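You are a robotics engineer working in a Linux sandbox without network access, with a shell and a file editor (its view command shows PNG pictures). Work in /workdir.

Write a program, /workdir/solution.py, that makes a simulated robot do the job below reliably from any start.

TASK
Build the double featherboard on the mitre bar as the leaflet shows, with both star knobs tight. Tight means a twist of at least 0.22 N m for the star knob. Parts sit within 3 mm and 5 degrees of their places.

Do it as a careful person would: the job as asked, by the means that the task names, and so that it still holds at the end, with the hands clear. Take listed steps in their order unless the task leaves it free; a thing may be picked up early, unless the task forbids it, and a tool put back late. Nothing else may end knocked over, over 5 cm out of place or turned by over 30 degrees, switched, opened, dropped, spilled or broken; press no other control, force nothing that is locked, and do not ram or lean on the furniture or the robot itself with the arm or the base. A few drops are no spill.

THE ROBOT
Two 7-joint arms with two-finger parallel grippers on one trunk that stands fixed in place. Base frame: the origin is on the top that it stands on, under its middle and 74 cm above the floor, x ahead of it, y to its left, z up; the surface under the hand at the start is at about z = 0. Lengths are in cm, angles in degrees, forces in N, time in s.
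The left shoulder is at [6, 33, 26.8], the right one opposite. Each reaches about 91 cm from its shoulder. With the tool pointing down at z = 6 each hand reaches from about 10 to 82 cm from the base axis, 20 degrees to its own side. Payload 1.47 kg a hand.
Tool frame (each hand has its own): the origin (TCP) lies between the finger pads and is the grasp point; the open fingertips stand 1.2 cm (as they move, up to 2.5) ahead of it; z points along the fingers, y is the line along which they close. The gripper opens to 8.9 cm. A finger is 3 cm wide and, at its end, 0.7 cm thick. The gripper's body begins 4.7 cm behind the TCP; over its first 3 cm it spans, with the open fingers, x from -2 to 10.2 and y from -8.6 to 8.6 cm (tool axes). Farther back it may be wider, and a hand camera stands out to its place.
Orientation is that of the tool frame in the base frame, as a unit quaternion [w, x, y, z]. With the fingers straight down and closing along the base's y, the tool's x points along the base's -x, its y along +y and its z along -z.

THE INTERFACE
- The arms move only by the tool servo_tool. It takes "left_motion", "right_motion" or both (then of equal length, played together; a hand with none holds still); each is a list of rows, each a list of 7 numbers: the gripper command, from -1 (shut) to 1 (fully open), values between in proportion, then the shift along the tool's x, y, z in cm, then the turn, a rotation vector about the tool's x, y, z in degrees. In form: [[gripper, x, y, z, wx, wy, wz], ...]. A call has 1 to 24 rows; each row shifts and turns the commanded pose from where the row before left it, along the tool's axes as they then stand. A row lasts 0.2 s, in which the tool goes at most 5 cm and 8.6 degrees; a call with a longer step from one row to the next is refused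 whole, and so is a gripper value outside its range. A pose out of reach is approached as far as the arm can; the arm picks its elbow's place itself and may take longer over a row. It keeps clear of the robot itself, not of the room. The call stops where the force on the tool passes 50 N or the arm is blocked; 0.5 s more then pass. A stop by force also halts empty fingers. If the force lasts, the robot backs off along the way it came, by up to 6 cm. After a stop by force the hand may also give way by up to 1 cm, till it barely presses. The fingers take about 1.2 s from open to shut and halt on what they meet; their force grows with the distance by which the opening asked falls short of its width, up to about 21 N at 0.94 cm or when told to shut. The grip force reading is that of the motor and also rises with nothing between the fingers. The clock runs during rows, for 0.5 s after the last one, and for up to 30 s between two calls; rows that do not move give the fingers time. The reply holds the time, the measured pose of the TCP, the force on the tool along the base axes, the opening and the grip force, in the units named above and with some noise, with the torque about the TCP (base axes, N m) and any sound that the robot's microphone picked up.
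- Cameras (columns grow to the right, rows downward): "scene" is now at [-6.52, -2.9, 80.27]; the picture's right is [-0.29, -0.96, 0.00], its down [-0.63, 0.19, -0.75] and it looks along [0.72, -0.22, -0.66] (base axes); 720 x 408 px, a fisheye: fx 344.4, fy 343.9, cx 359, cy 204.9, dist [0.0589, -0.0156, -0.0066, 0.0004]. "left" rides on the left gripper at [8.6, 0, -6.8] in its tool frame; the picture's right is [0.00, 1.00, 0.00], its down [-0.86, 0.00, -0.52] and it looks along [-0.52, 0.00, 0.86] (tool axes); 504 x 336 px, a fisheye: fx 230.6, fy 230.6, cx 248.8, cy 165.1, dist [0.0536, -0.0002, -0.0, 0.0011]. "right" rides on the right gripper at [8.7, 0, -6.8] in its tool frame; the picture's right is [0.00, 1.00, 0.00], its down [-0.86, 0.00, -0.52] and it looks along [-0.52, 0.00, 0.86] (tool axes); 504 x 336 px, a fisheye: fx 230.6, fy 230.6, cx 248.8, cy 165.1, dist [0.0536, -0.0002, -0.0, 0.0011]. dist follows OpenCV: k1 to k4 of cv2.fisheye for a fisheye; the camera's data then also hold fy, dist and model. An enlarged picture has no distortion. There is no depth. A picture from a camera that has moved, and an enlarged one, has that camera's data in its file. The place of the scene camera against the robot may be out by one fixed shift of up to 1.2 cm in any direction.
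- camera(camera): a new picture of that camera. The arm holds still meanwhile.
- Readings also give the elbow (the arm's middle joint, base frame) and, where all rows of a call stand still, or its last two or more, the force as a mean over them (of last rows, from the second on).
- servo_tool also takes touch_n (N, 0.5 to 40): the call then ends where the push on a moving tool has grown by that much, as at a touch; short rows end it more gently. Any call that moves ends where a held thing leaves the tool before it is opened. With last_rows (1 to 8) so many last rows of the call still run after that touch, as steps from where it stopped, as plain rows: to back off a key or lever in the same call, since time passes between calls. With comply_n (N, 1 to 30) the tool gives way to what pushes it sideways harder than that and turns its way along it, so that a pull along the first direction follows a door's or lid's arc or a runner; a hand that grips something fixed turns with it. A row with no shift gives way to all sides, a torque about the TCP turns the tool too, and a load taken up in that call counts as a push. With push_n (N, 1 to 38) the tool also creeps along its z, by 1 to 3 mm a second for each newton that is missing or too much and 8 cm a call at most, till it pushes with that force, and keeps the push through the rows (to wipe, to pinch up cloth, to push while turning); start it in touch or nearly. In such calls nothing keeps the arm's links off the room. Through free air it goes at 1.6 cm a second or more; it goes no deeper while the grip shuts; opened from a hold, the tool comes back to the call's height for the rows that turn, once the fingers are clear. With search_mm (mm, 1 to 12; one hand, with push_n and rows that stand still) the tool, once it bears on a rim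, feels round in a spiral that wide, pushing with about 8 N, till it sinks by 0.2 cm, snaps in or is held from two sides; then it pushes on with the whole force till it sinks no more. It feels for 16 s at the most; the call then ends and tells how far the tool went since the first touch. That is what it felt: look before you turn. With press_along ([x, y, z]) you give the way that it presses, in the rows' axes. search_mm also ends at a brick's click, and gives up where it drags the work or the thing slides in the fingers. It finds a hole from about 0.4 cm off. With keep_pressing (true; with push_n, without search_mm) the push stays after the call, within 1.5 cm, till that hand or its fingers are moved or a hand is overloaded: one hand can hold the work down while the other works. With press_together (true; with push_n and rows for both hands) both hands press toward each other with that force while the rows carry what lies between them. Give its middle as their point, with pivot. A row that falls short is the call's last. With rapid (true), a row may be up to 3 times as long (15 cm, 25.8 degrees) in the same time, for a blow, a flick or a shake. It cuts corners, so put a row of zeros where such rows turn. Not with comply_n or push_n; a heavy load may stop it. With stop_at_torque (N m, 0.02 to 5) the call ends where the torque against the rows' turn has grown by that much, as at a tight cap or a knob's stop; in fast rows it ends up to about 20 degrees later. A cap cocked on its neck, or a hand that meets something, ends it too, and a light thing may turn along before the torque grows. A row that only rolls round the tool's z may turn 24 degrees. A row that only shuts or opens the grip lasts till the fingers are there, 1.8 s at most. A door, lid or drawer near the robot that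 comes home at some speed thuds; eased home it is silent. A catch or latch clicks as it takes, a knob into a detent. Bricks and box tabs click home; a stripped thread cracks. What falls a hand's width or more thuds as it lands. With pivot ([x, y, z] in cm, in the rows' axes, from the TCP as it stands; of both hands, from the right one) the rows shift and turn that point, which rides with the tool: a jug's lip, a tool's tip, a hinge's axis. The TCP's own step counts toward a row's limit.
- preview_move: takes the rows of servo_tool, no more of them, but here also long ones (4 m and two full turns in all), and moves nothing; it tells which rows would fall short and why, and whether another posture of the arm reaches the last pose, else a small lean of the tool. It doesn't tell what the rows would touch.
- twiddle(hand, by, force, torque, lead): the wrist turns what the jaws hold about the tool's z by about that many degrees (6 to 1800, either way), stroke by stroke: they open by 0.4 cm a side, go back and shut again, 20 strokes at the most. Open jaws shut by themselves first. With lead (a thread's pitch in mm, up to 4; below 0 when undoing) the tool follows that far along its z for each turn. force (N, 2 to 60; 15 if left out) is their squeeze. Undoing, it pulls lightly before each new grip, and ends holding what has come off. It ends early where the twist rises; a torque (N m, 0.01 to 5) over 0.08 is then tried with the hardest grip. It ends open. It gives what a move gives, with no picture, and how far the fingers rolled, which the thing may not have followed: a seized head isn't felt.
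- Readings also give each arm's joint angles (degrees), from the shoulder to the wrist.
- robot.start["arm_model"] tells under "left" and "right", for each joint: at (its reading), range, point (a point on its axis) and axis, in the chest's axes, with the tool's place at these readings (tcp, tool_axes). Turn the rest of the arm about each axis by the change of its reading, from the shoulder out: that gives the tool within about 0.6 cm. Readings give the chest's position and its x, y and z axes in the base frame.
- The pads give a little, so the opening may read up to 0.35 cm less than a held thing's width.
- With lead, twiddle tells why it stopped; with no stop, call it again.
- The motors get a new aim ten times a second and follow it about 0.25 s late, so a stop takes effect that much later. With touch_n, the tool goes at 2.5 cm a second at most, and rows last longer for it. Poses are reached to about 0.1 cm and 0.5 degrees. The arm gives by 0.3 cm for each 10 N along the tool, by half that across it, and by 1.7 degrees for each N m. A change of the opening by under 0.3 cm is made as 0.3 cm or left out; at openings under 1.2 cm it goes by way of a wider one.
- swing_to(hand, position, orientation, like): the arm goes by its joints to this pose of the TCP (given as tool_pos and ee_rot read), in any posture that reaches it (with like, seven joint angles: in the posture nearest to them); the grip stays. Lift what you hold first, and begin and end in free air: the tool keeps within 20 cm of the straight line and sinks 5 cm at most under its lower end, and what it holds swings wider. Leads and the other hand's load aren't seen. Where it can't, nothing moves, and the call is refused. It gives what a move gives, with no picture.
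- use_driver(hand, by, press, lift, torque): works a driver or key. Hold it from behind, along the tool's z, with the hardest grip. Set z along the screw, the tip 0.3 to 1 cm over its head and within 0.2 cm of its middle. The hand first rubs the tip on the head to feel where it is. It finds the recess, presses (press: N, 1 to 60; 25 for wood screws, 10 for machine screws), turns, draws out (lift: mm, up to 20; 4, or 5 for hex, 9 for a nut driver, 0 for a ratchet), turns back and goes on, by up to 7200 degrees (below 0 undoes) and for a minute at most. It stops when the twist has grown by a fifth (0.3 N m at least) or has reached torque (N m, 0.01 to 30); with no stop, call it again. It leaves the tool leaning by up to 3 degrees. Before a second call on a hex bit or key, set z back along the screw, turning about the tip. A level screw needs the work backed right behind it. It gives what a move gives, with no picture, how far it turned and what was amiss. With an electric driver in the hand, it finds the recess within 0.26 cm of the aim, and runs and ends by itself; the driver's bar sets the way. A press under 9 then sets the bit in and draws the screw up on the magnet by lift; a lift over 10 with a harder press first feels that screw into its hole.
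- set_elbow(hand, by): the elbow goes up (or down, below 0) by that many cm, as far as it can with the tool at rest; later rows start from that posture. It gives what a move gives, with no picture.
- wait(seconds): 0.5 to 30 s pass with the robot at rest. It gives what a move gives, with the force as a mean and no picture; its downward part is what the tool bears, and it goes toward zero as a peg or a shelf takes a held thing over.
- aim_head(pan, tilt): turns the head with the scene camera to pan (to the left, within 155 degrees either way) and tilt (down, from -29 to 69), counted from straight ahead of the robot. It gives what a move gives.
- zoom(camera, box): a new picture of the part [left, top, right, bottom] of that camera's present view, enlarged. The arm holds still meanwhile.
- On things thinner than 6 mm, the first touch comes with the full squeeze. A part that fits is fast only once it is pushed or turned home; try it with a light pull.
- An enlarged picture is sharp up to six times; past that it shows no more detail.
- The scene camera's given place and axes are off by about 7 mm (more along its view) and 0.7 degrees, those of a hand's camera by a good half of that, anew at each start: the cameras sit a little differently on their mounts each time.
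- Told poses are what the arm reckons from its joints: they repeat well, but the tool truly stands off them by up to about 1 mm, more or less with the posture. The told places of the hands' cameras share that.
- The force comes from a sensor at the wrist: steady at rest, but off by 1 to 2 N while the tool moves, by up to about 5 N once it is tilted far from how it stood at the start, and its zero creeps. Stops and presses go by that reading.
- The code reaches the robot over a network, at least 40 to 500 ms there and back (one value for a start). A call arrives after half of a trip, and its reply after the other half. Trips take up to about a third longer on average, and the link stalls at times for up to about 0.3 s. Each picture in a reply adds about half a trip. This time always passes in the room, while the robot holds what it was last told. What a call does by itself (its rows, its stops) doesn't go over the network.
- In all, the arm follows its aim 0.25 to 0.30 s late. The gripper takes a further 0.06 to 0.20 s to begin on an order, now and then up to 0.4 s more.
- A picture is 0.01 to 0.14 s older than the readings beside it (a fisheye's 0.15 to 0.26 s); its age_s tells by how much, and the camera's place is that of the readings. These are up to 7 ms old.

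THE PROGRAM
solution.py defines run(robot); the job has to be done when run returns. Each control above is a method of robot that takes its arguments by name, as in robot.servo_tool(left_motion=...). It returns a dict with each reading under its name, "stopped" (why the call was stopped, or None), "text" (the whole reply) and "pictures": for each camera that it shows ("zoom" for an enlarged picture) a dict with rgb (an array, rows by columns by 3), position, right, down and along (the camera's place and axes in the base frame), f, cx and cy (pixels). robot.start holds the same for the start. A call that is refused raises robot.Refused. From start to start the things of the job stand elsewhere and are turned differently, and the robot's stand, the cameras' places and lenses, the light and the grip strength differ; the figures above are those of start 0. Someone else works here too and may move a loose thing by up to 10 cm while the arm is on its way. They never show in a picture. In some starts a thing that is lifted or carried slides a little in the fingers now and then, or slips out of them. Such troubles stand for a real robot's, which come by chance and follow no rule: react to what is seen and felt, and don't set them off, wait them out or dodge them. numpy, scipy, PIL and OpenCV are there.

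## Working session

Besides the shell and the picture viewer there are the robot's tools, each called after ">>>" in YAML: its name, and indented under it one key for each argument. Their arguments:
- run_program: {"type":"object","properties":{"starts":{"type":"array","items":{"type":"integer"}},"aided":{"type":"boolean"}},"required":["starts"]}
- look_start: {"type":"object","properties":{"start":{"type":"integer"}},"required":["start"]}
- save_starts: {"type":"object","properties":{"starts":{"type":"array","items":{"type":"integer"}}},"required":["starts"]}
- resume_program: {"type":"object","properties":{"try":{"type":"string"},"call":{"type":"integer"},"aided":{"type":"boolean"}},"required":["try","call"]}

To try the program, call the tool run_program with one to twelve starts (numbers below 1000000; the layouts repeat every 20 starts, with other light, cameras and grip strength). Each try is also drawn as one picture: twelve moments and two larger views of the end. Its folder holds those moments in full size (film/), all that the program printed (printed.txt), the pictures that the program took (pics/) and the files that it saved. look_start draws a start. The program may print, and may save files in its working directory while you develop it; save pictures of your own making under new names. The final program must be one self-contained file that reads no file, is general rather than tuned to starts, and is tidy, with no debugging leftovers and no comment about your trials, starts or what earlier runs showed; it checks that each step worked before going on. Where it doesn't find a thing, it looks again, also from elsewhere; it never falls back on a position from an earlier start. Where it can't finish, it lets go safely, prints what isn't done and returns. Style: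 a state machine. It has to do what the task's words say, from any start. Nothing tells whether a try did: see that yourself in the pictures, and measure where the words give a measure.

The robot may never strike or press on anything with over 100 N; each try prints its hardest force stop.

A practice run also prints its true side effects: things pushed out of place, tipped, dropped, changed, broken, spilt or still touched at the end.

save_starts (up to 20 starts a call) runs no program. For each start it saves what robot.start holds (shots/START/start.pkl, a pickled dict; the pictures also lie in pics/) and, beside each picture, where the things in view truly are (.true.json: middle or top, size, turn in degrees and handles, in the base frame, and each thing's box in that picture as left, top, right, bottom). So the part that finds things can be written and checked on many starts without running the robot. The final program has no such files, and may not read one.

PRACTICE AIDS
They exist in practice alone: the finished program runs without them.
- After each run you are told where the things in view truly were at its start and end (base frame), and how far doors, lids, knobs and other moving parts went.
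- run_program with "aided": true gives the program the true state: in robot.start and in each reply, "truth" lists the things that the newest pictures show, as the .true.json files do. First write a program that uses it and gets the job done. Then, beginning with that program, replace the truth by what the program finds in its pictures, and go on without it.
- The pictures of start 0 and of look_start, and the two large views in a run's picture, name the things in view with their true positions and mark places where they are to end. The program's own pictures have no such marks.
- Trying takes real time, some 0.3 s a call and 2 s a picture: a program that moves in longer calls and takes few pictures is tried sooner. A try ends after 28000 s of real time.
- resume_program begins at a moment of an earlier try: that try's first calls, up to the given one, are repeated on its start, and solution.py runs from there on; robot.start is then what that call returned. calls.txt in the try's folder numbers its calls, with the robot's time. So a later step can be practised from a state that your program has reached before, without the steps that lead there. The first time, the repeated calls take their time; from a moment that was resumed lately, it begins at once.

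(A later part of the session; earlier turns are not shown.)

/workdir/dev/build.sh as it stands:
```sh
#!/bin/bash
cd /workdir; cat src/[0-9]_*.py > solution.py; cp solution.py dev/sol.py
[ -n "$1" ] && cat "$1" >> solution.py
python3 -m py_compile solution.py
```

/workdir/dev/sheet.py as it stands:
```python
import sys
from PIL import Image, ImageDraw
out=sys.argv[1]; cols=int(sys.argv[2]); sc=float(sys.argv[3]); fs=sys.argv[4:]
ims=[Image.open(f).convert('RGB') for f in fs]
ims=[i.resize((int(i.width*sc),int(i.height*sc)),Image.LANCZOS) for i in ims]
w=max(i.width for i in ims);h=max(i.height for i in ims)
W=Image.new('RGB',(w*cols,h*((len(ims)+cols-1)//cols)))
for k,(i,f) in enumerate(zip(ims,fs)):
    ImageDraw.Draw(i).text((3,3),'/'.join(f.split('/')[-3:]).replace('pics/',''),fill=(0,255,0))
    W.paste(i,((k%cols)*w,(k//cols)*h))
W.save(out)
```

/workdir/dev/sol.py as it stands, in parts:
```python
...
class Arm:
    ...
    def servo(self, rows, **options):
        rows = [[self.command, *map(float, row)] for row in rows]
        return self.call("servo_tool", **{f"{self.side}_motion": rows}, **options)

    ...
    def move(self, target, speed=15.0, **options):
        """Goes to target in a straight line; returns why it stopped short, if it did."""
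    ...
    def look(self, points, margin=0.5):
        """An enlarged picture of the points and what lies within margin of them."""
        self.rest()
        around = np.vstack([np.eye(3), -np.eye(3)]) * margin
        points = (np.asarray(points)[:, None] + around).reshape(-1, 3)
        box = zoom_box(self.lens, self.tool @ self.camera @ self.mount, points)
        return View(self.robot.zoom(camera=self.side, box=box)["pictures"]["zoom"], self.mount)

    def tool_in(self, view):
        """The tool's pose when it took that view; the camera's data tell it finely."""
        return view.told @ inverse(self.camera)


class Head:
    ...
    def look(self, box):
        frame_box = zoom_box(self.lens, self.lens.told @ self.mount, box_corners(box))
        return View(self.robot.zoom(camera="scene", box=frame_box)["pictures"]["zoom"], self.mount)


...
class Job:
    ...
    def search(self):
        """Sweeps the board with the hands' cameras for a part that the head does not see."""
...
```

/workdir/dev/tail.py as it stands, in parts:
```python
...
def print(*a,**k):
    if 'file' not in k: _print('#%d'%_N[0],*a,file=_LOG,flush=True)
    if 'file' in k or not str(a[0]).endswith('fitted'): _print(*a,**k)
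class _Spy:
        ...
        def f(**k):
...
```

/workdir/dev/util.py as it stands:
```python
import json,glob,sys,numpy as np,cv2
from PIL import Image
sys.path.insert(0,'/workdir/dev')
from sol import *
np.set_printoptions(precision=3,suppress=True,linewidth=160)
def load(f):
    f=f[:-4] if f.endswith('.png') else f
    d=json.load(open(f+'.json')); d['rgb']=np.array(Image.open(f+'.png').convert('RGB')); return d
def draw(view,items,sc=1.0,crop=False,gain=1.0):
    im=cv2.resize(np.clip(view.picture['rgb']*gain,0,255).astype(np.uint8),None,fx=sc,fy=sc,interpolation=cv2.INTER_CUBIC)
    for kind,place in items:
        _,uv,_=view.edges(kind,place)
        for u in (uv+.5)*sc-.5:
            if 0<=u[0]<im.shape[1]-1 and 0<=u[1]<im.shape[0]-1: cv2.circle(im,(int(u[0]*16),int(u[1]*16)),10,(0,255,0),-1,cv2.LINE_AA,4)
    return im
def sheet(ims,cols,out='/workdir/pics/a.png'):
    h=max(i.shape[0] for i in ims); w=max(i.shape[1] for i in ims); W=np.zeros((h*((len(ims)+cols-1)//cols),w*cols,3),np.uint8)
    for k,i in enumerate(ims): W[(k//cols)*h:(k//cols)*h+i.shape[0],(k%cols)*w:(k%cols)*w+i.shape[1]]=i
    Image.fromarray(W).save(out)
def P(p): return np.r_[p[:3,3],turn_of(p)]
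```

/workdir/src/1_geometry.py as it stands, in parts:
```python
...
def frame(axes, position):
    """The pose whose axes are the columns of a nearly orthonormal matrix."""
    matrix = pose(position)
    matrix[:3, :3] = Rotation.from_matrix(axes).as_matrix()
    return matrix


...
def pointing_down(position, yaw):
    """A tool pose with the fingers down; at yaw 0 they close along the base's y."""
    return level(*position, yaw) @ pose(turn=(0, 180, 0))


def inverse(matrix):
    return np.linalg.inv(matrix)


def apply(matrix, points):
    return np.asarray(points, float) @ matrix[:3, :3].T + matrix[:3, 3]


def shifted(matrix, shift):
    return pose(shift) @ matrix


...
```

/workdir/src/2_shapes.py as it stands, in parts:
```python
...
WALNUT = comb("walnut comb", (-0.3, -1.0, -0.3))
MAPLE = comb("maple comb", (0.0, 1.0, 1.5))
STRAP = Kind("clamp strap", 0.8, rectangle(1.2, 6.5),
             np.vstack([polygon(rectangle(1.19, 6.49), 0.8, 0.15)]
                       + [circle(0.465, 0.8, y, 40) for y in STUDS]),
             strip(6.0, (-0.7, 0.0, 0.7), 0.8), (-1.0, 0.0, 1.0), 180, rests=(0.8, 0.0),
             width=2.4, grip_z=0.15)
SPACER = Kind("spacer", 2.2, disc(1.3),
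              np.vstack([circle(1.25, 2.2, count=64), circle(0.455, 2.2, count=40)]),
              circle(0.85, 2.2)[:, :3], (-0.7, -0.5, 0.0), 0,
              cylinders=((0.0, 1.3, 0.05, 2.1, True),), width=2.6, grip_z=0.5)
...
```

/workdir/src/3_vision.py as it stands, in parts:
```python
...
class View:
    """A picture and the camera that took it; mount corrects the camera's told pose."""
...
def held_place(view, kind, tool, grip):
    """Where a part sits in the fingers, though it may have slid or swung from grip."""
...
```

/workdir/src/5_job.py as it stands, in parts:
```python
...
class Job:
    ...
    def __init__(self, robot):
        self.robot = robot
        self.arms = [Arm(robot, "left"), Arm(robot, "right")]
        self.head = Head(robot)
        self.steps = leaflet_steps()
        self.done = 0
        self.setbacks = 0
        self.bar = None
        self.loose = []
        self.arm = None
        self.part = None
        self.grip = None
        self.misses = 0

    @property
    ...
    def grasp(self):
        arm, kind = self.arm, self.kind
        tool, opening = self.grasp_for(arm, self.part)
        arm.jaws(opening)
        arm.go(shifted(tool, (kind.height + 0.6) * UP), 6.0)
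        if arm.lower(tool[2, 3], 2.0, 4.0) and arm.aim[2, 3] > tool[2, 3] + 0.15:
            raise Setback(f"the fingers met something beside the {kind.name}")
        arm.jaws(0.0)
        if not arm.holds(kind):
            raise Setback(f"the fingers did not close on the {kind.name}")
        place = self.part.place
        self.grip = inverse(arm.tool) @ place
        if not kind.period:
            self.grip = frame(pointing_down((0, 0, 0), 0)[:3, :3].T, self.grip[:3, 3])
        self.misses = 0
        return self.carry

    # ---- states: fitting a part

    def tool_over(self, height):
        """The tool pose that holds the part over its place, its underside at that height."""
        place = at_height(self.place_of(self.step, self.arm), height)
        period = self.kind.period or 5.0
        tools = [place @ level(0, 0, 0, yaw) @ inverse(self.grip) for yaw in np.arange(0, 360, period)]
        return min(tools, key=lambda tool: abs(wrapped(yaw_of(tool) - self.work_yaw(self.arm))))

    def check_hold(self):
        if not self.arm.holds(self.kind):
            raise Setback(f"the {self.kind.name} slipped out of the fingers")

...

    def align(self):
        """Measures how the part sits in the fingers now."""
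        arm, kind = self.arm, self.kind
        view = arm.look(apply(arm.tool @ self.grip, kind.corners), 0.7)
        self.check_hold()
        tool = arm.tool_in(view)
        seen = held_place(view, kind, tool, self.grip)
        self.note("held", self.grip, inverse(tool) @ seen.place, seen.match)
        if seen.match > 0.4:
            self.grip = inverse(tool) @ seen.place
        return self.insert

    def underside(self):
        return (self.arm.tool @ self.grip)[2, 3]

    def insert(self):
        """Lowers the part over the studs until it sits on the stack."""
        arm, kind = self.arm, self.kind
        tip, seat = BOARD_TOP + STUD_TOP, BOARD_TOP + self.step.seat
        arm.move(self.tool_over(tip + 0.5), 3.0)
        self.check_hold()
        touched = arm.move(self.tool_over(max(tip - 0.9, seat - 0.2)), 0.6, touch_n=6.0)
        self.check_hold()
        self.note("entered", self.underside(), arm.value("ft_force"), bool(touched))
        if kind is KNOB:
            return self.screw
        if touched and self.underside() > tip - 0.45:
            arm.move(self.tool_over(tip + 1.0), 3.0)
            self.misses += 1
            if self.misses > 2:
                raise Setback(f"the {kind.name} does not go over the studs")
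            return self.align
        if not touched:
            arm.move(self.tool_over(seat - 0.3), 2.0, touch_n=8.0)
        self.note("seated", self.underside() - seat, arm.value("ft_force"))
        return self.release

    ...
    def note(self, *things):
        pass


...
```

View /workdir/runs/009_start0/film.png

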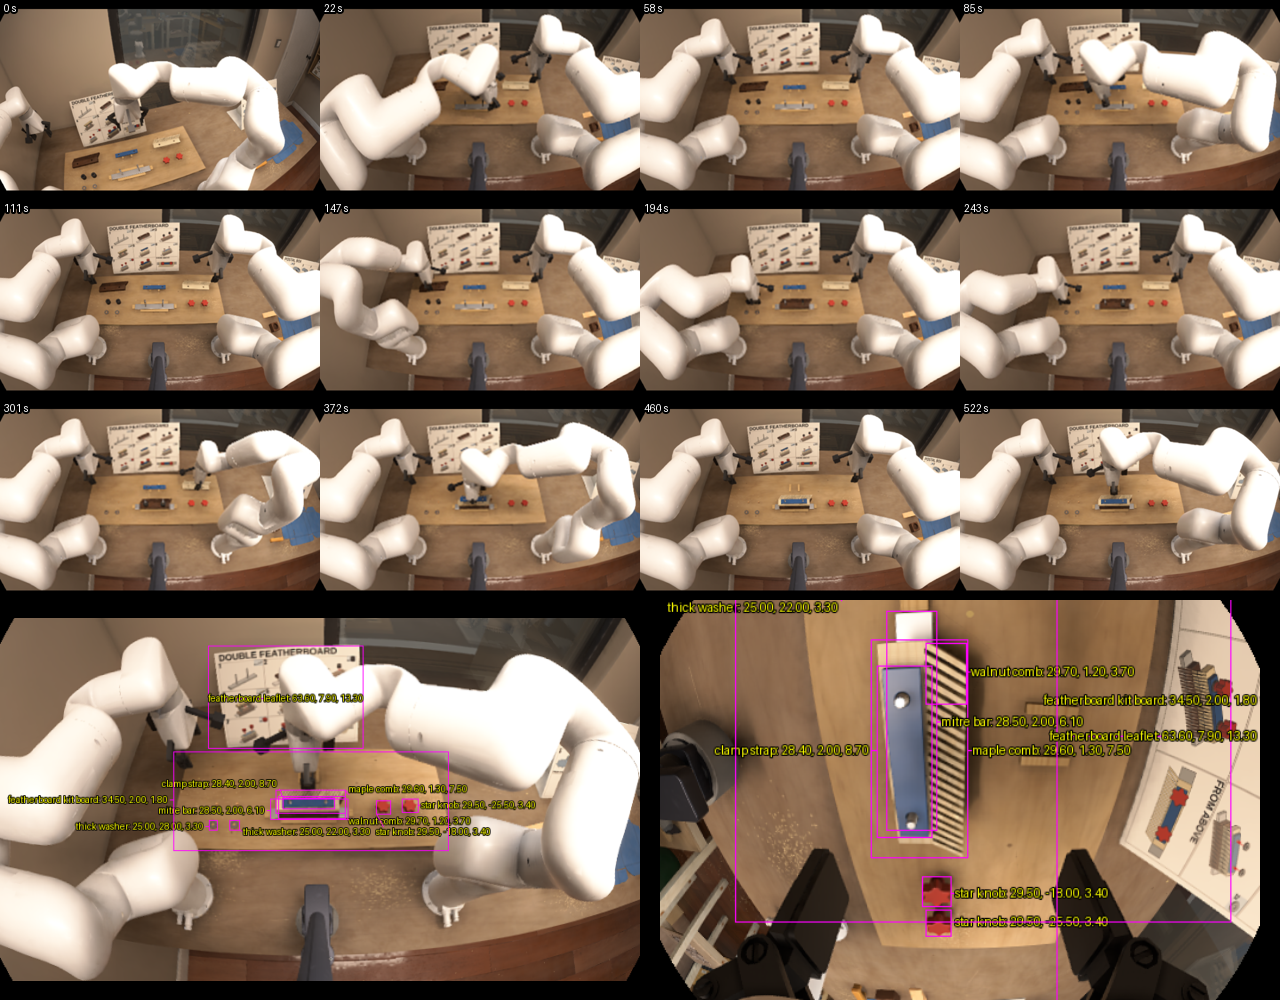

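```bash
cd /workdir/runs/009_start0 && grep -v truth trace.txt | sed -n '186,250p' | cut -c1-300; ls pics | wc -l
```

```text
186 servo_tool right 298.6 [41.56, -22.06, 7.7] F [0.2, 0.2, 0.0] T [0.0, 0.03, 0.0] w 7.19 e -30.31 j7 -74.7  
187 zoom {'camera': 'right', 'box': [166, 27, 318, 286]}
188 servo_tool right 299.9 [41.56, -22.06, 7.7] F [0.2, 0.1, 0.1] T [0.01, 0.03, 0.0] w 7.19 e -30.31 j7 -74.7  
189 servo_tool right 300.8 [41.53, -22.05, 6.6] F [0.2, 0.0, 0.0] T [0.02, 0.04, 0.0] w 7.19 e -30.99 j7 -72.0  
190 servo_tool right 302.7 [41.59, -22.04, 4.31] F [0.1, 0.3, 0.0] T [-0.03, 0.02, 0.0] w 7.19 e -32.89 j7 -64.8  
191 servo_tool right 304.8 [41.62, -22.05, 4.34] F [0.1, 0.1, 0.1] T [0.0, -0.01, 0.02] w 5.61 e -32.89 j7 -64.8  
192 servo_tool right 306.1 [41.52, -22.05, 5.83] F [0.2, 0.1, -0.9] T [0.0, 0.04, -0.01] w 5.61 e -31.63 j7 -69.8  
193 servo_tool right 308.1 [41.51, -22.05, 14.13] F [0.0, -0.1, -0.8] T [0.04, 0.01, -0.01] w 5.61 e -26.88 j7 -83.8  
194 servo_tool right 311.6 [29.64, 1.93, 14.11] F [-0.1, 0.0, -1.0] T [0.03, -0.01, 0.01] w 5.61 e -25.32 j7 -49.8  
195 servo_tool right 312.7 [29.66, 1.9, 14.1] F [0.0, 0.0, -0.9] T [0.02, 0.01, 0.0] w 5.61 e -25.32 j7 -49.8  
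196 zoom {'camera': 'right', 'box': [125, 17, 349, 327]}
197 servo_tool right 314.6 [29.67, 2.05, 13.23] F [-0.2, 0.1, -0.8] T [0.01, -0.03, 0.01] w 5.61 e -25.12 j7 -48.3  
198 servo_tool right 317.1 [29.76, 2.02, 12.4] F [-0.3, -0.3, 0.0] T [-0.04, 0.03, 0.01] w 5.61 e -24.7 j7 -48.7 stopped in row 9 (right hand): the force on the tool changed by as much as was asked; the commanded pose now lies on the row's line, as far along as the tool go 
199 servo_tool right 318.4 [29.72, 2.01, 13.74] F [0.2, 0.2, -1.1] T [0.0, 0.03, 0.0] w 5.61 e -25.09 j7 -49.1  
200 servo_tool right 319.6 [29.72, 2.02, 13.74] F [0.2, 0.2, -1.0] T [0.0, 0.04, 0.0] w 5.61 e -25.09 j7 -49.1  
201 zoom {'camera': 'right', 'box': [128, 23, 347, 326]}
202 servo_tool right 321.4 [29.65, 2.01, 13.19] F [0.4, -0.1, -0.9] T [0.03, 0.06, 0.0] w 5.61 e -25.11 j7 -48.9  
203 servo_tool right 324.5 [29.62, 2.02, 11.76] F [0.3, 0.1, -0.6] T [0.01, 0.05, 0.0] w 5.61 e -24.69 j7 -48.5  
204 servo_tool right 327.3 [29.67, 2.11, 9.06] F [0.0, 0.1, 0.5] T [-0.05, 0.03, 0.0] w 5.61 e -22.59 j7 -51.9 stopped in row 8 (right hand): the force on the tool changed by as much as was asked; the commanded pose now lies on the row's line, as far along as the tool go 
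205 servo_tool right 328.6 [29.67, 2.11, 9.06] F [0.1, 0.1, 0.0] T [0.0, 0.02, 0.0] w 6.85 e -22.59 j7 -51.9  
206 servo_tool right 330.5 [29.72, 2.13, 15.5] F [0.1, -0.2, -0.5] T [0.04, 0.03, -0.01] w 6.85 e -25.71 j7 -49.1  
207 servo_tool right 331.8 [29.69, 2.13, 15.51] F [0.2, 0.1, -0.2] T [0.0, 0.04, 0.0] w 8.87 e -25.71 j7 -49.1  
208 servo_tool right 332.9 [29.69, 2.13, 15.51] F [0.2, 0.2, -0.2] T [-0.02, 0.04, 0.01] w 8.87 e -25.71 j7 -49.1  
209 zoom {'camera': 'right', 'box': [178, 30, 305, 262]}
210 servo_tool right 334.9 [29.69, 2.13, 15.51] F [0.2, 0.3, -0.2] T [-0.02, 0.05, 0.0] w 8.87 e -25.71 j7 -49.1  
211 servo_tool right 335.8 [29.65, 2.08, 15.96] F [0.0, 0.0, -0.3] T [0.03, 0.01, -0.01] w 8.87 e -25.7 j7 -49.5  
212 servo_tool right 336.9 [28.4, 1.97, 15.98] F [0.0, 0.1, -0.1] T [-0.01, 0.02, 0.0] w 8.87 e -25.8 j7 -49.6  
213 servo_tool right 338.1 [28.38, 1.95, 15.97] F [0.1, 0.2, -0.1] T [-0.02, 0.03, 0.0] w 8.87 e -25.8 j7 -49.6  
214 zoom {'camera': 'right', 'box': [216, 80, 272, 242]}
215 servo_tool right 339.3 [28.38, 1.95, 15.97] F [0.1, 0.2, -0.2] T [-0.01, 0.03, 0.0] w 8.87 e -25.8 j7 -49.6  
216 servo_tool right 340.5 [28.35, 1.93, 20.01] F [-0.2, 0.2, -0.5] T [0.0, -0.03, -0.01] w 8.87 e -26.21 j7 -51.1  
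217 swing_to right 343.1 [40.8, 1.91, 20.0] F [0.1, 0.4, -0.2] T [-0.03, 0.03, 0.0] w 8.87 e -26.4 j7 -46.9  
218 servo_tool right 344.1 [40.77, 1.91, 20.03] F [-0.1, 0.0, -0.1] T [0.03, -0.01, 0.0] w 8.87 e -26.5 j7 -46.8  
219 servo_tool right 345.2 [40.77, 1.92, 20.03] F [0.0, 0.1, -0.2] T [0.01, 0.02, 0.0] w 8.87 e -26.5 j7 -46.8  
220 zoom {'camera': 'right', 'box': [209, 28, 285, 185]}
221 servo_tool right 346.8 [40.35, 2.01, 20.0] F [0.0, -0.1, 0.1] T [0.03, 0.0, 0.0] w 8.87 e -26.58 j7 -46.3  
222 servo_tool right 348.6 [40.35, 2.0, 20.0] F [0.0, 0.1, 0.1] T [0.01, 0.01, 0.0] w 4.03 e -26.58 j7 -46.3  
223 servo_tool right 350.3 [40.4, 2.02, 8.86] F [0.2, 0.4, -0.1] T [-0.02, 0.02, 0.01] w 4.03 e -22.09 j7 -50.3  
224 servo_tool right 351.4 [40.35, 1.98, 8.91] F [0.0, 0.1, 0.1] T [0.01, 0.01, 0.01] w 4.03 e -22.2 j7 -50.3  
225 zoom {'camera': 'right', 'box': [208, 58, 281, 254]}
226 servo_tool right 352.7 [40.35, 1.98, 8.9] F [0.0, 0.1, 0.1] T [0.02, 0.01, 0.01] w 4.03 e -22.2 j7 -50.3  
227 servo_tool right 353.9 [40.45, 1.98, 6.84] F [0.2, 0.1, 0.0] T [0.01, 0.03, 0.01] w 4.03 e -21.08 j7 -51.3  
228 servo_tool right 355.4 [40.4, 2.02, 5.43] F [0.1, 0.2, 0.2] T [-0.01, 0.02, 0.0] w 4.03 e -20.42 j7 -51.8  
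229 servo_tool right 356.9 [40.4, 2.02, 5.44] F [0.1, 0.3, 0.4] T [-0.01, 0.0, 0.0] w 2.39 e -20.39 j7 -51.8  
230 servo_tool right 358.2 [40.41, 2.0, 6.94] F [-0.1, 0.1, -0.8] T [0.01, 0.0, 0.01] w 2.39 e -21.2 j7 -51.1  
231 servo_tool right 359.9 [40.35, 1.98, 14.38] F [-0.1, 0.1, -0.9] T [0.02, -0.01, 0.0] w 2.39 e -24.68 j7 -47.8  
232 servo_tool right 362.1 [28.36, 2.08, 14.35] F [-0.1, 0.2, -0.5] T [0.02, 0.0, 0.0] w 2.39 e -30.31 j7 -31.8  
233 servo_tool right 363.2 [28.4, 2.09, 14.35] F [-0.1, 0.1, -0.6] T [0.02, 0.0, 0.01] w 2.39 e -30.19 j7 -31.9  
234 zoom {'camera': 'right', 'box': [187, 65, 295, 297]}
235 servo_tool right 365.4 [28.41, 2.21, 13.64] F [0.1, 0.1, -0.5] T [0.01, 0.02, 0.01] w 2.39 e -30.01 j7 -32.1  
236 servo_tool right 368.1 [28.41, 2.26, 12.87] F [-0.3, 0.2, 1.0] T [-0.09, 0.01, -0.01] w 2.39 e -29.51 j7 -32.2 stopped in row 10 (right hand): the force on the tool changed by as much as was asked; the commanded pose now lies on the row's line, as far along as the tool g 
237 servo_tool right 369.4 [28.38, 2.19, 14.08] F [0.0, -0.2, -0.7] T [0.05, 0.0, 0.01] w 2.39 e -30.3 j7 -32.0  
238 servo_tool right 370.6 [28.4, 2.21, 14.12] F [0.0, 0.2, -0.7] T [0.0, 0.0, 0.0] w 2.39 e -30.3 j7 -32.0  
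239 zoom {'camera': 'right', 'box': [189, 68, 292, 296]}
240 servo_tool right 372.5 [28.39, 2.18, 13.54] F [0.0, 0.2, -0.7] T [0.0, 0.0, 0.0] w 2.39 e -30.0 j7 -32.1  
241 servo_tool right 375.2 [28.41, 2.27, 12.83] F [0.0, 0.5, 0.3] T [-0.02, 0.0, -0.01] w 2.39 e -29.39 j7 -32.0 stopped in row 10 (right hand): the force on the tool changed by as much as was asked; the commanded pose now lies on the row's line, as far along as the tool g 
242 servo_tool right 376.3 [28.36, 2.16, 14.03] F [-0.1, 0.0, -0.8] T [0.02, 0.0, 0.0] w 2.39 e -30.3 j7 -32.5  
243 servo_tool right 377.4 [28.36, 2.16, 14.01] F [0.0, 0.2, -0.7] T [0.0, 0.01, -0.01] w 2.39 e -30.3 j7 -32.5  
244 zoom {'camera': 'right', 'box': [188, 68, 293, 297]}
245 servo_tool right 379.4 [28.37, 2.26, 13.49] F [-0.1, 0.1, -0.7] T [0.0, -0.01, -0.01] w 2.39 e -29.92 j7 -32.0  
246 servo_tool right 382.0 [28.41, 2.25, 12.85] F [-0.4, 0.2, 0.8] T [-0.07, 0.01, -0.02] w 2.39 e -29.49 j7 -32.2 stopped in row 9 (right hand): the force on the tool changed by as much as was asked; the commanded pose now lies on the row's line, as far along as the tool go 
247 servo_tool right 383.1 [28.38, 2.21, 14.02] F [-0.1, 0.1, -0.5] T [0.01, 0.0, -0.01] w 2.39 e -30.19 j7 -32.0  
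248 servo_tool right 384.4 [28.38, 2.21, 14.03] F [-0.3, 0.2, 0.1] T [-0.01, -0.03, -0.01] w 3.63 e -30.19 j7 -32.0  
249 servo_tool right 386.1 [28.38, 2.19, 19.98] F [-0.1, 0.3, -0.1] T [-0.02, 0.01, 0.0] w 3.63 e -32.69 j7 -31.2  
250 swing_to right 388.7 [35.33, -25.01, 24.03] F [-0.1, 0.2, 0.1] T [0.0, 0.0, 0.0] w 3.63 e -27.0 j7 -90.2  
178
```

```bash
cd /workdir && ls runs/009_start0/pics | head -100 | tr '\n' ' '; cat > dev/t_held.py <<'EOF'
from util import *
import pickle
R='/workdir/runs/009_start0/'
S=pickle.load(open(R+'state.pkl','rb'))
for n,th,arms,side in S:
    if th[0]=='held': print(n,side,P(th[1]),P(th[2]))
EOF
cd dev && python3 t_held.py; grep -n "zoom\|camera" ../runs/009_start0/trace.txt | grep -v truth | head -50; head -5 ../runs/009_start0/calls.txt
```

```text
000_left.json 000_left.png 000_right.json 000_right.png 000_scene.json 000_scene.png 002_scene.json 002_scene.png 003_zoom.json 003_zoom.png 012_zoom.json 012_zoom.png 017_zoom.json 017_zoom.png 022_zoom.json 022_zoom.png 027_zoom.json 027_zoom.png 032_zoom.json 032_zoom.png 037_zoom.json 037_zoom.png 046_zoom.json 046_zoom.png 051_zoom.json 051_zoom.png 056_zoom.json 056_zoom.png 061_zoom.json 061_zoom.png 066_zoom.json 066_zoom.png 071_zoom.json 071_zoom.png 076_scene.json 076_scene.png 077_zoom.json 077_zoom.png 078_zoom.json 078_zoom.png 079_zoom.json 079_zoom.png 086_zoom.json 086_zoom.png 093_zoom.json 093_zoom.png 099_zoom.json 099_zoom.png 109_zoom.json 109_zoom.png 119_zoom.json 119_zoom.png 125_zoom.json 125_zoom.png 131_zoom.json 131_zoom.png 137_zoom.json 137_zoom.png 147_zoom.json 147_zoom.png 156_zoom.json 156_zoom.png 161_zoom.json 161_zoom.png 168_zoom.json 168_zoom.png 173_zoom.json 173_zoom.png 183_zoom.json 183_zoom.png 192_zoom.json 192_zoom.png 198_zoom.json 198_zoom.png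 206_zoom.json 206_zoom.png 213_zoom.json 213_zoom.png 218_zoom.json 218_zoom.png 228_zoom.json 228_zoom.png 234_zoom.json 234_zoom.png 242_zoom.json 242_zoom.png 248_zoom.json 248_zoom.png 254_zoom.json 254_zoom.png 259_zoom.json 259_zoom.png 269_zoom.json 269_zoom.png 274_zoom.json 274_zoom.png 280_zoom.json 280_zoom.png 289_scene.json 289_scene.png 89 left [   0.007    1.229    2.39   127.149 -127.242   -0.174] [  -0.082    1.249    2.404 -127.322  127.162    0.115]
122 left [  -0.039    0.011    2.96    -0.    -180.      -0.   ] [  -0.111    0.063    2.965    0.    -179.529   -0.104]
155 left [   0.031   -0.046    2.94    -0.    -180.      -0.   ] [  -0.058    0.056    2.958    0.001 -179.554   -0.693]
196 right [  0.007  -1.258   2.335 127.099 127.446   0.54 ] [ -0.134  -1.245   2.454 127.248 127.025   0.5  ]
201 right [ -0.134  -1.245   2.454 127.248 127.025   0.5  ] [ -0.142  -1.244   2.456 127.223 126.94    0.48 ]
234 right [ -0.026  -0.026   2.64  127.03  127.528   0.   ] [ -0.213  -0.047   2.866 126.985 126.622   0.95 ]
239 right [ -0.213  -0.047   2.866 126.985 126.622   0.95 ] [ -0.181  -0.049   2.786 127.188 126.724   0.779]
244 right [ -0.181  -0.049   2.786 127.188 126.724   0.779] [ -0.173  -0.05    2.774 127.264 126.835   0.837]
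2:2 camera {'camera': 'scene'}
3:3 zoom {'camera': 'scene', 'box': [220, 139, 497, 276]}
11:10 zoom {'camera': 'left', 'box': [79, 0, 348, 183]}
16:14 zoom {'camera': 'left', 'box': [110, 35, 288, 242]}
21:18 zoom {'camera': 'left', 'box': [80, 109, 330, 221]}
26:22 zoom {'camera': 'left', 'box': [218, 42, 352, 263]}
31:26 zoom {'camera': 'left', 'box': [257, 0, 354, 214]}
36:30 zoom {'camera': 'left', 'box': [170, 63, 250, 278]}
44:37 zoom {'camera': 'right', 'box': [93, 44, 314, 224]}
49:41 zoom {'camera': 'right', 'box': [117, 0, 353, 187]}
54:45 zoom {'camera': 'right', 'box': [103, 117, 342, 226]}
59:49 zoom {'camera': 'right', 'box': [162, 0, 344, 205]}
64:53 zoom {'camera': 'right', 'box': [155, 54, 242, 273]}
69:57 zoom {'camera': 'right', 'box': [249, 0, 340, 207]}
74:61 camera {'camera': 'scene'}
75:62 zoom {'camera': 'scene', 'box': [288, 166, 412, 269]}
77:63 zoom {'camera': 'scene', 'box': [333, 140, 536, 279]}
79:64 zoom {'camera': 'scene', 'box': [162, 139, 361, 279]}
85:69 zoom {'camera': 'left', 'box': [212, 84, 264, 236]}
92:75 zoom {'camera': 'left', 'box': [188, 0, 298, 196]}
98:80 zoom {'camera': 'left', 'box': [163, 4, 309, 270]}
108:89 zoom {'camera': 'left', 'box': [127, 0, 338, 310]}
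117:97 zoom {'camera': 'left', 'box': [193, 14, 291, 216]}
123:102 zoom {'camera': 'left', 'box': [213, 85, 265, 237]}
130:108 zoom {'camera': 'left', 'box': [207, 81, 279, 152]}
136:113 zoom {'camera': 'left', 'box': [208, 145, 270, 211]}
146:122 zoom {'camera': 'left', 'box': [197, 173, 277, 259]}
155:130 zoom {'camera': 'left', 'box': [214, 118, 268, 175]}
161:135 zoom {'camera': 'left', 'box': [213, 83, 265, 236]}
168:141 zoom {'camera': 'left', 'box': [208, 81, 280, 153]}
174:146 zoom {'camera': 'left', 'box': [208, 145, 270, 211]}
184:155 zoom {'camera': 'left', 'box': [196, 173, 276, 258]}
193:163 zoom {'camera': 'left', 'box': [214, 117, 268, 175]}
199:168 zoom {'camera': 'left', 'box': [211, 84, 263, 237]}
208:176 zoom {'camera': 'right', 'box': [216, 79, 272, 241]}
215:182 zoom {'camera': 'right', 'box': [189, 11, 302, 207]}
221:187 zoom {'camera': 'right', 'box': [166, 27, 318, 286]}
231:196 zoom {'camera': 'right', 'box': [125, 17, 349, 327]}
237:201 zoom {'camera': 'right', 'box': [128, 23, 347, 326]}
246:209 zoom {'camera': 'right', 'box': [178, 30, 305, 262]}
252:214 zoom {'camera': 'right', 'box': [216, 80, 272, 242]}
259:220 zoom {'camera': 'right', 'box': [209, 28, 285, 185]}
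265:225 zoom {'camera': 'right', 'box': [208, 58, 281, 254]}
275:234 zoom {'camera': 'right', 'box': [187, 65, 295, 297]}
281:239 zoom {'camera': 'right', 'box': [189, 68, 292, 296]}
287:244 zoom {'camera': 'right', 'box': [188, 68, 293, 297]}
297:253 camera {'camera': 'scene'}
298:254 zoom {'camera': 'scene', 'box': [333, 140, 536, 279]}
300:255 zoom {'camera': 'scene', 'box': [162, 139, 361, 279]}
306:260 zoom {'camera': 'right', 'box': [207, 28, 283, 185]}
1 1.4 s aim_head
2 1.6 s camera
3 1.8 s zoom
4 6.2 s swing_to
5 7.1 s servo_tool
```

```bash
cd /workdir && cat >> dev/util.py <<'EOF'
import pickle,re
class Run:
    def __init__(s,name):
        s.R=glob.glob('/workdir/runs/'+name+'*')[0]+'/'
        calls=[int(l.split()[0]) for l in open(s.R+'trace.txt') if re.match(r'\d+ zoom',l)]
        files=sorted(glob.glob(s.R+'pics/*_zoom.png'),key=lambda f:int(f.split('/')[-1].split('_')[0]))
        s.file=dict(zip(calls,files[-len(calls):])); s.S=pickle.load(open(s.R+'state.pkl','rb'))
        s.side={int(l.split()[0]):re.search(r"'camera': '(\w+)'",l).group(1) for l in open(s.R+'trace.txt') if re.match(r'\d+ zoom',l)}
    def arm(s,n):
        side=s.side[n]; c=[a[side] for m,_,a,_ in s.S if a[side][2] is not None and m<=n] or [a[side] for m,_,a,_ in s.S if a[side][2] is not None]
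        return c[-1]
    def view(s,n): return View(load(s.file[n]),s.arm(n)[0] if s.side[n]!='scene' else np.eye(4))
    def tool(s,n): return s.view(n).told@inverse(s.arm(n)[1])
    def notes(s,key): return [(n,th) for n,th,_,_ in s.S if th[0]==key]
EOF
cat > dev/t_held.py <<'EOF'
from util import *
r=Run('009'); ims=[]
for (n,th),kind in zip(r.notes('held'),[WALNUT,SPACER,SPACER,MAPLE,MAPLE,STRAP,STRAP,STRAP]):
    if n in (196,234):
        v=r.view(n); t=r.tool(n)
        ims+= [draw(v,[(kind,t@th[1])],1.6),draw(v,[(kind,t@th[2])],1.6)]
sheet(ims,2)
EOF
cd dev && python3 t_held.py
```

```text
(no output)
```

View /workdir/pics/a.png

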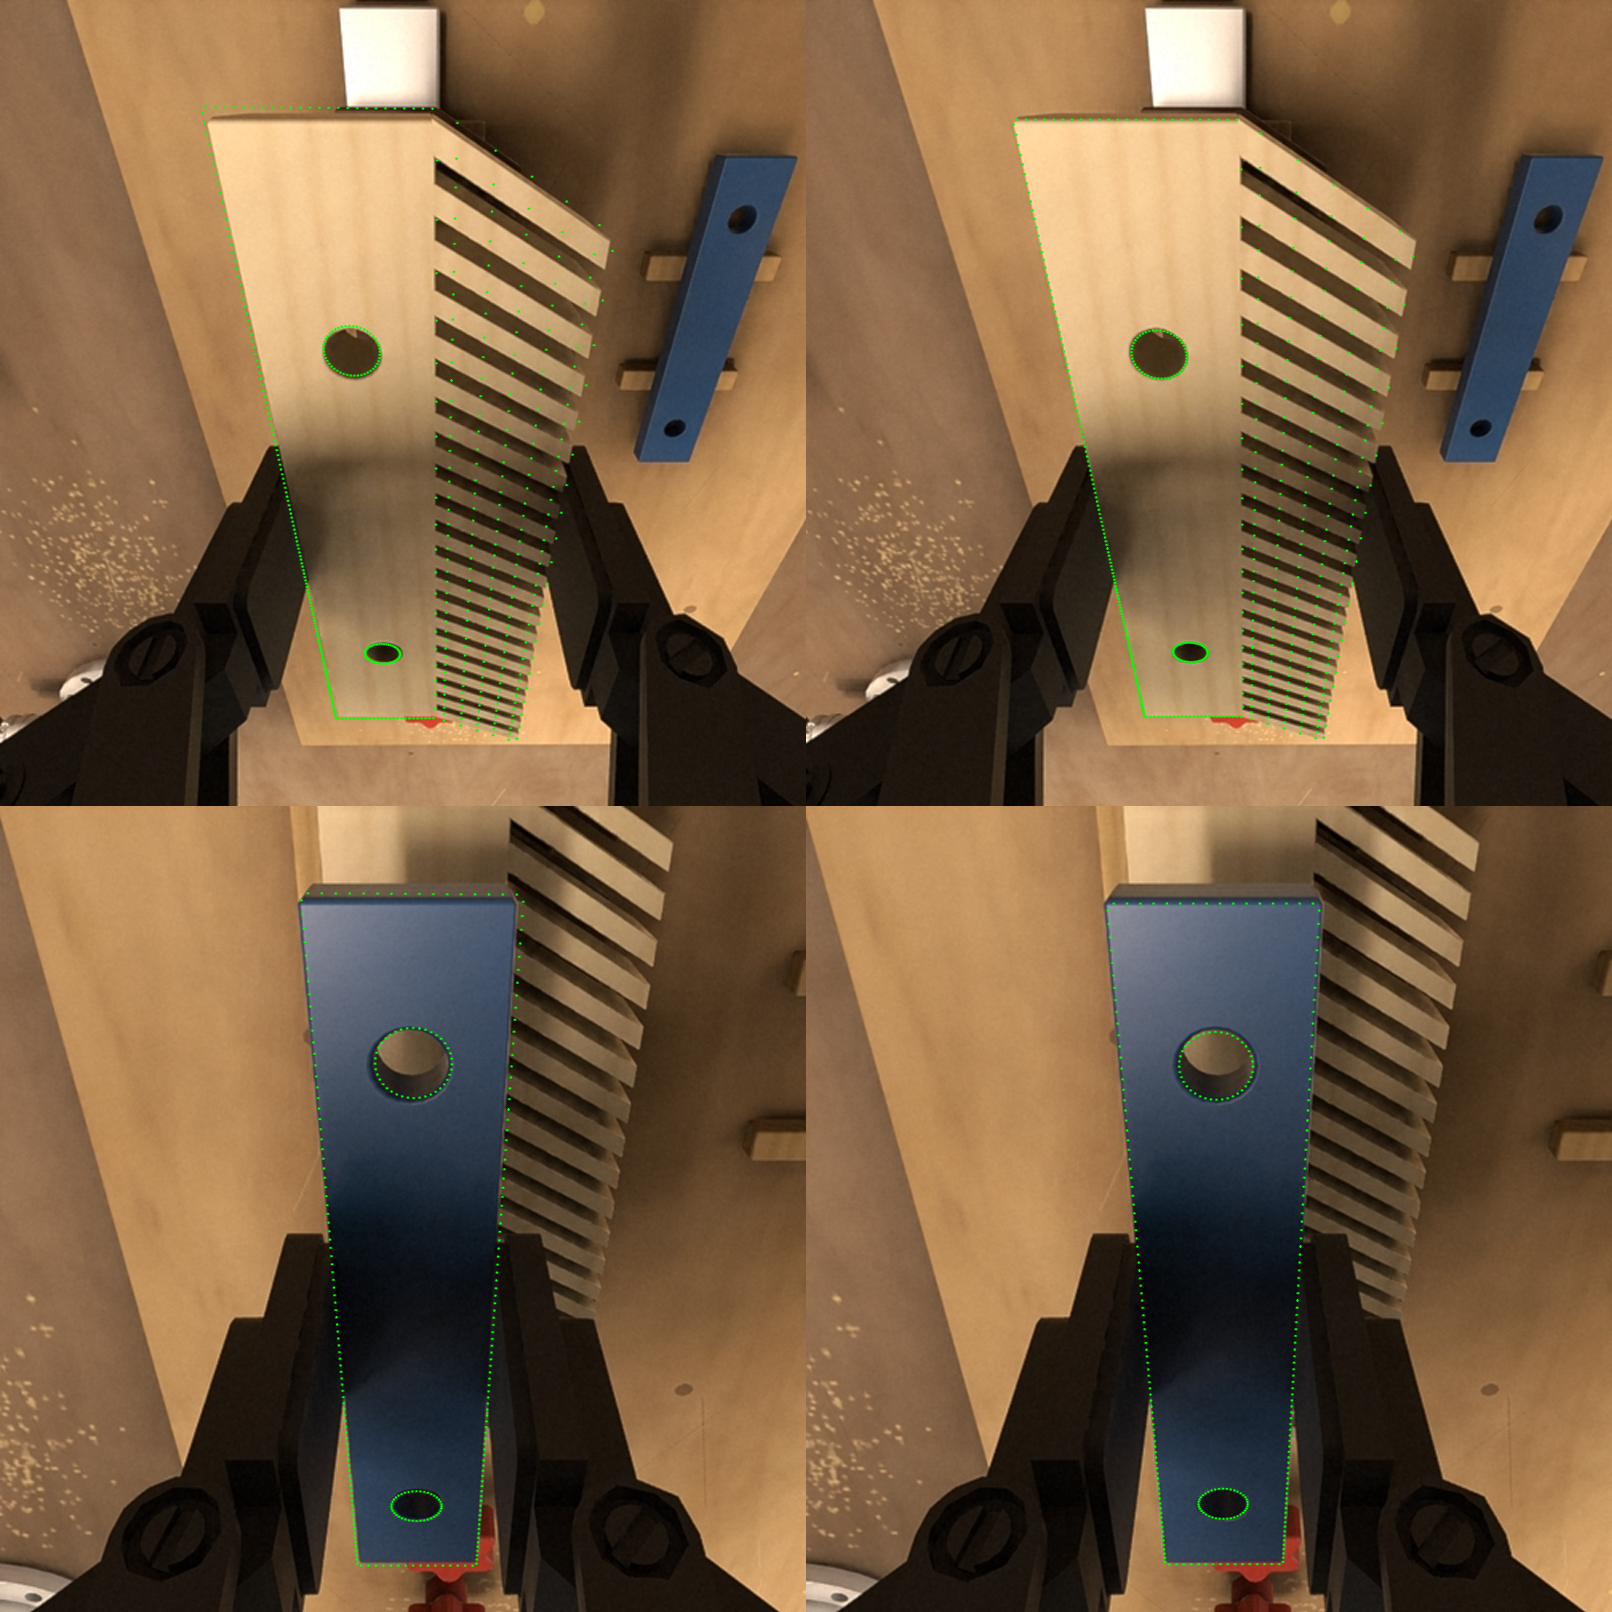

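```bash
cd /workdir
python3 - <<'EOF'
import re
p='/workdir/src/5_job.py'; s=open(p).read()
s=s.replace('''            self.grip = frame(pointing_down((0, 0, 0), 0)[:3, :3].T, self.grip[:3, 3])
        self.misses = 0
''','''            self.grip = frame(pointing_down((0, 0, 0), 0)[:3, :3].T, self.grip[:3, 3])
        self.sight_error = np.zeros(3)
        seen = self.look_in_hand()
        if seen is not None:
            self.sight_error = (seen[:3, 3] - self.grip[:3, 3]) * (1, 0, 1)
        self.misses = 0
''')
a=s.index('    def align(self):'); b=s.index('    def underside(self):')
s=s[:a]+'''    def look_in_hand(self):
        """The part's pose in the tool's frame as the hand's camera sees it, or None."""
        arm, kind = self.arm, self.kind
        view = arm.look(apply(arm.tool @ self.grip, kind.corners), 0.7)
        self.check_hold()
        tool = arm.tool_in(view)
        seen = held_place(view, kind, tool, shifted(self.grip, self.sight_error))
        self.note("held", self.grip, shifted(inverse(tool) @ seen.place, -self.sight_error), seen.match)
        if seen.match > 0.4:
            return shifted(inverse(tool) @ seen.place, -self.sight_error)
        return None

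    def align(self):
        """Measures how the part sits in the fingers now."""
        seen = self.look_in_hand()
        if seen is not None:
            self.grip = seen
        return self.insert

'''+s[b:]
s=s.replace('''        self.grip = None
''','''        self.grip = None
        self.sight_error = np.zeros(3)
''')
s=s.replace('''            arm.move(self.tool_over(tip + 1.0), 3.0)
            self.misses += 1
''','''            arm.servo(np.zeros((3, 6)), push_n=8.0, search_mm=4.0)
            arm.aim = arm.tool
            self.note("search", self.underside(), arm.reading["text"])
            touched = False
        if False:
            arm.move(self.tool_over(tip + 1.0), 3.0)
            self.misses += 1
''')
open(p,'w').write(s)
EOF
dev/build.sh dev/tail.py; python3 dev/sheet.py pics/a.png 2 1.0 runs/009_start0/pics/079_zoom.png runs/009_start0/pics/078_zoom.png runs/009_start0/pics/131_zoom.png runs/009_start0/pics/137_zoom.png
```

```text
(no output)
```

>>> run_program:
  starts: [0,14,3]

```text
start 0: the program crashed; ended at 423 s after 290 calls; force stops 0; side effects: none; picture: runs/010_start0/film.png
truly, at the start (base frame, cm): walnut comb middle [41.7, 26.3, 2.8], turned -86.0 degrees; maple comb middle [41.7, -22.8, 2.8], turned -93.0 degrees; clamp strap middle [40.5, 2.0, 3.2], turned -90.0 degrees; spacer middle [31.5, 22.0, 3.1], turned -90.0 degrees; thick washer middle [25.0, 22.0, 3.3], turned -90.0 degrees; spacer middle [31.5, 28.0, 3.1], turned -90.0 degrees; thick washer middle [25.0, 28.0, 3.3], turned -90.0 degrees; star knob middle [29.5, -18.0, 3.4], turned -90.0 degrees; star knob middle [29.5, -25.5, 3.4], turned -90.0 degrees; mitre bar middle [28.5, 2.0, 6.1], turned -90.0 degrees; featherboard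 kit board middle [34.5, 2.0, 1.8], turned -90.0 degrees; featherboard leaflet middle [63.6, 7.9, 13.3], turned -88.0 degrees
truly, at the end (base frame, cm): walnut comb middle [29.7, 1.3, 3.7], turned -90.0 degrees; maple comb middle [29.7, 1.3, 7.5], turned -90.0 degrees; clamp strap middle [28.5, 2.0, 8.7], turned -89.0 degrees; spacer middle [28.5, -2.5, 5.6], turned -89.0 degrees; thick washer middle [28.5, -2.5, 9.3], turned -23.0 degrees; spacer middle [28.4, 6.5, 5.6], turned -75.0 degrees; thick washer middle [25.0, 28.0, 3.3], turned -90.0 degrees; star knob middle [29.5, -18.0, 3.4], turned -90.0 degrees; star knob middle [29.5, -25.5, 3.4], turned -90.0 degrees; mitre bar middle [28.5, 2.0, 6.1], turned -90.0 degrees; featherboard kit board middle [34.5, 2.0, 1.8], turned -90.0 degrees; featherboard leaflet middle [63.6, 7.9, 13.3], turned -88.0 degrees
Traceback (most recent call last):
  File "solution.py", line 1174, in run
    s=_Spy(robot); Job(s).run(); print('max left elbow y',s.elbow)
                   ~~~~~~~~~~^^
  File "solution.py", line 765, in run
    state = state()
  File "solution.py", line 1108, in verify
    self.loose.remove(self.part)
    ~~~~~~~~~~~~~~~~~^^^^^^^^^^^
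  File "<string>", line 13, in __eq__
ValueError: The truth value of an array with more than one element is ambiguous. Use a.any() or a.all()

start 14: the program ran to its end; ended at 608 s after 318 calls; force stops 0; side effects: none; picture: runs/010_start14/film.png
truly, at the start (base frame, cm): walnut comb middle [41.7, 11.3, 2.8], turned -86.0 degrees; maple comb middle [41.7, -37.8, 2.8], turned -93.0 degrees; clamp strap middle [40.5, -13.0, 3.2], turned -90.0 degrees; spacer middle [31.5, 7.0, 3.1], turned -90.0 degrees; thick washer middle [25.0, 7.0, 3.3], turned -90.0 degrees; spacer middle [31.5, 13.0, 3.1], turned -90.0 degrees; thick washer middle [25.0, 13.0, 3.3], turned -90.0 degrees; star knob middle [29.5, -33.0, 3.4], turned -90.0 degrees; star knob middle [29.5, -40.5, 3.4], turned -90.0 degrees; featherboard kit board middle [34.5, -13.0, 1.8], turned -90.0 degrees; mitre bar middle [28.5, -13.0, 6.1], turned -90.0 degrees; featherboard leaflet middle [63.4, -14.9, 13.3], turned -92.0 degrees
truly, at the end (base frame, cm): walnut comb middle [29.8, -13.8, 3.7], turned -90.0 degrees; maple comb middle [41.7, -37.8, 2.8], turned -93.0 degrees; clamp strap middle [40.5, -13.0, 3.2], turned -90.0 degrees; spacer middle [28.6, -17.6, 5.6], turned -37.0 degrees; thick washer middle [25.0, 7.0, 3.3], turned -90.0 degrees; spacer middle [28.6, -17.6, 7.8], turned -45.0 degrees; thick washer middle [25.0, 13.0, 3.3], turned -90.0 degrees; star knob middle [29.5, -33.0, 3.4], turned -90.0 degrees; star knob middle [29.5, -40.5, 3.4], turned -90.0 degrees; mitre bar middle [28.5, -13.0, 6.1], turned -90.0 degrees; featherboard kit board middle [34.5, -13.0, 1.8], turned -90.0 degrees; featherboard leaflet middle [63.4, -14.9, 13.3], turned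 -92.0 degrees
setback in insert: the spacer slipped out of the fingers
setback in approach: the spacer does not lie as it seemed
setback in approach: the spacer is no longer where it was
setback in approach: the spacer is no longer where it was
setback in approach: the spacer is no longer where it was
setback in approach: the spacer is no longer where it was
setback in approach: the spacer does not lie as it seemed
setback in approach: the spacer is no longer where it was
setback in approach: the spacer is no longer where it was
setback in approach: the spacer is no longer where it was
not done: spacer, maple comb, clamp strap, thick washer, thick washer, star knob, star knob
max left elbow y 34.02

start 3: the program ran to its end; ended at 587 s after 451 calls; force stops 0; side effects: none; picture: runs/010_start3/film.png
truly, at the start (base frame, cm): walnut comb middle [41.8, 31.3, 2.8], turned -86.0 degrees; maple comb middle [41.7, -17.9, 2.8], turned -93.0 degrees; clamp strap middle [40.5, 7.0, 3.2], turned -90.0 degrees; spacer middle [31.5, 27.0, 3.1], turned -90.0 degrees; thick washer middle [25.0, 27.0, 3.3], turned -90.0 degrees; spacer middle [31.5, 33.0, 3.1], turned -90.0 degrees; thick washer middle [25.0, 33.0, 3.3], turned -90.0 degrees; star knob middle [29.5, -13.0, 3.4], turned -90.0 degrees; star knob middle [29.5, -20.5, 3.4], turned -90.0 degrees; featherboard leaflet middle [62.8, 8.5, 13.3], turned -90.0 degrees; featherboard kit board middle [34.5, 7.0, 1.8], turned -90.0 degrees; mitre bar middle [28.5, 7.0, 6.1], turned -90.0 degrees
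truly, at the end (base frame, cm): walnut comb middle [29.7, 6.2, 3.7], turned -90.0 degrees; maple comb middle [29.7, 6.3, 7.5], turned -90.0 degrees; clamp strap middle [28.6, 7.0, 8.7], turned -90.0 degrees; spacer middle [28.6, 2.5, 5.6], turned -62.0 degrees; thick washer middle [25.0, 27.0, 3.3], turned -90.0 degrees; spacer middle [28.6, 11.5, 5.6], turned -62.0 degrees; thick washer middle [25.0, 33.0, 3.3], turned -90.0 degrees; star knob middle [29.5, -13.0, 3.4], turned -90.0 degrees; star knob middle [29.5, -20.5, 3.4], turned -90.0 degrees; mitre bar middle [28.5, 7.0, 6.1], turned -90.0 degrees; featherboard kit board middle [34.5, 7.0, 1.8], turned -90.0 degrees; featherboard leaflet middle [62.8, 8.5, 13.3], turned -90.0 degrees
setback in grasp: the fingers did not close on the thick washer
setback in grasp: the fingers did not close on the thick washer
setback in grasp: the fingers did not close on the thick washer
setback in grasp: the fingers did not close on the thick washer
setback in grasp: the fingers did not close on the thick washer
setback in grasp: the fingers did not close on the thick washer
setback in grasp: the fingers did not close on the thick washer
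setback in grasp: the fingers did not close on the thick washer
setback in grasp: the fingers did not close on the thick washer
not done: thick washer, thick washer, star knob, star knob
max left elbow y 33.29
```

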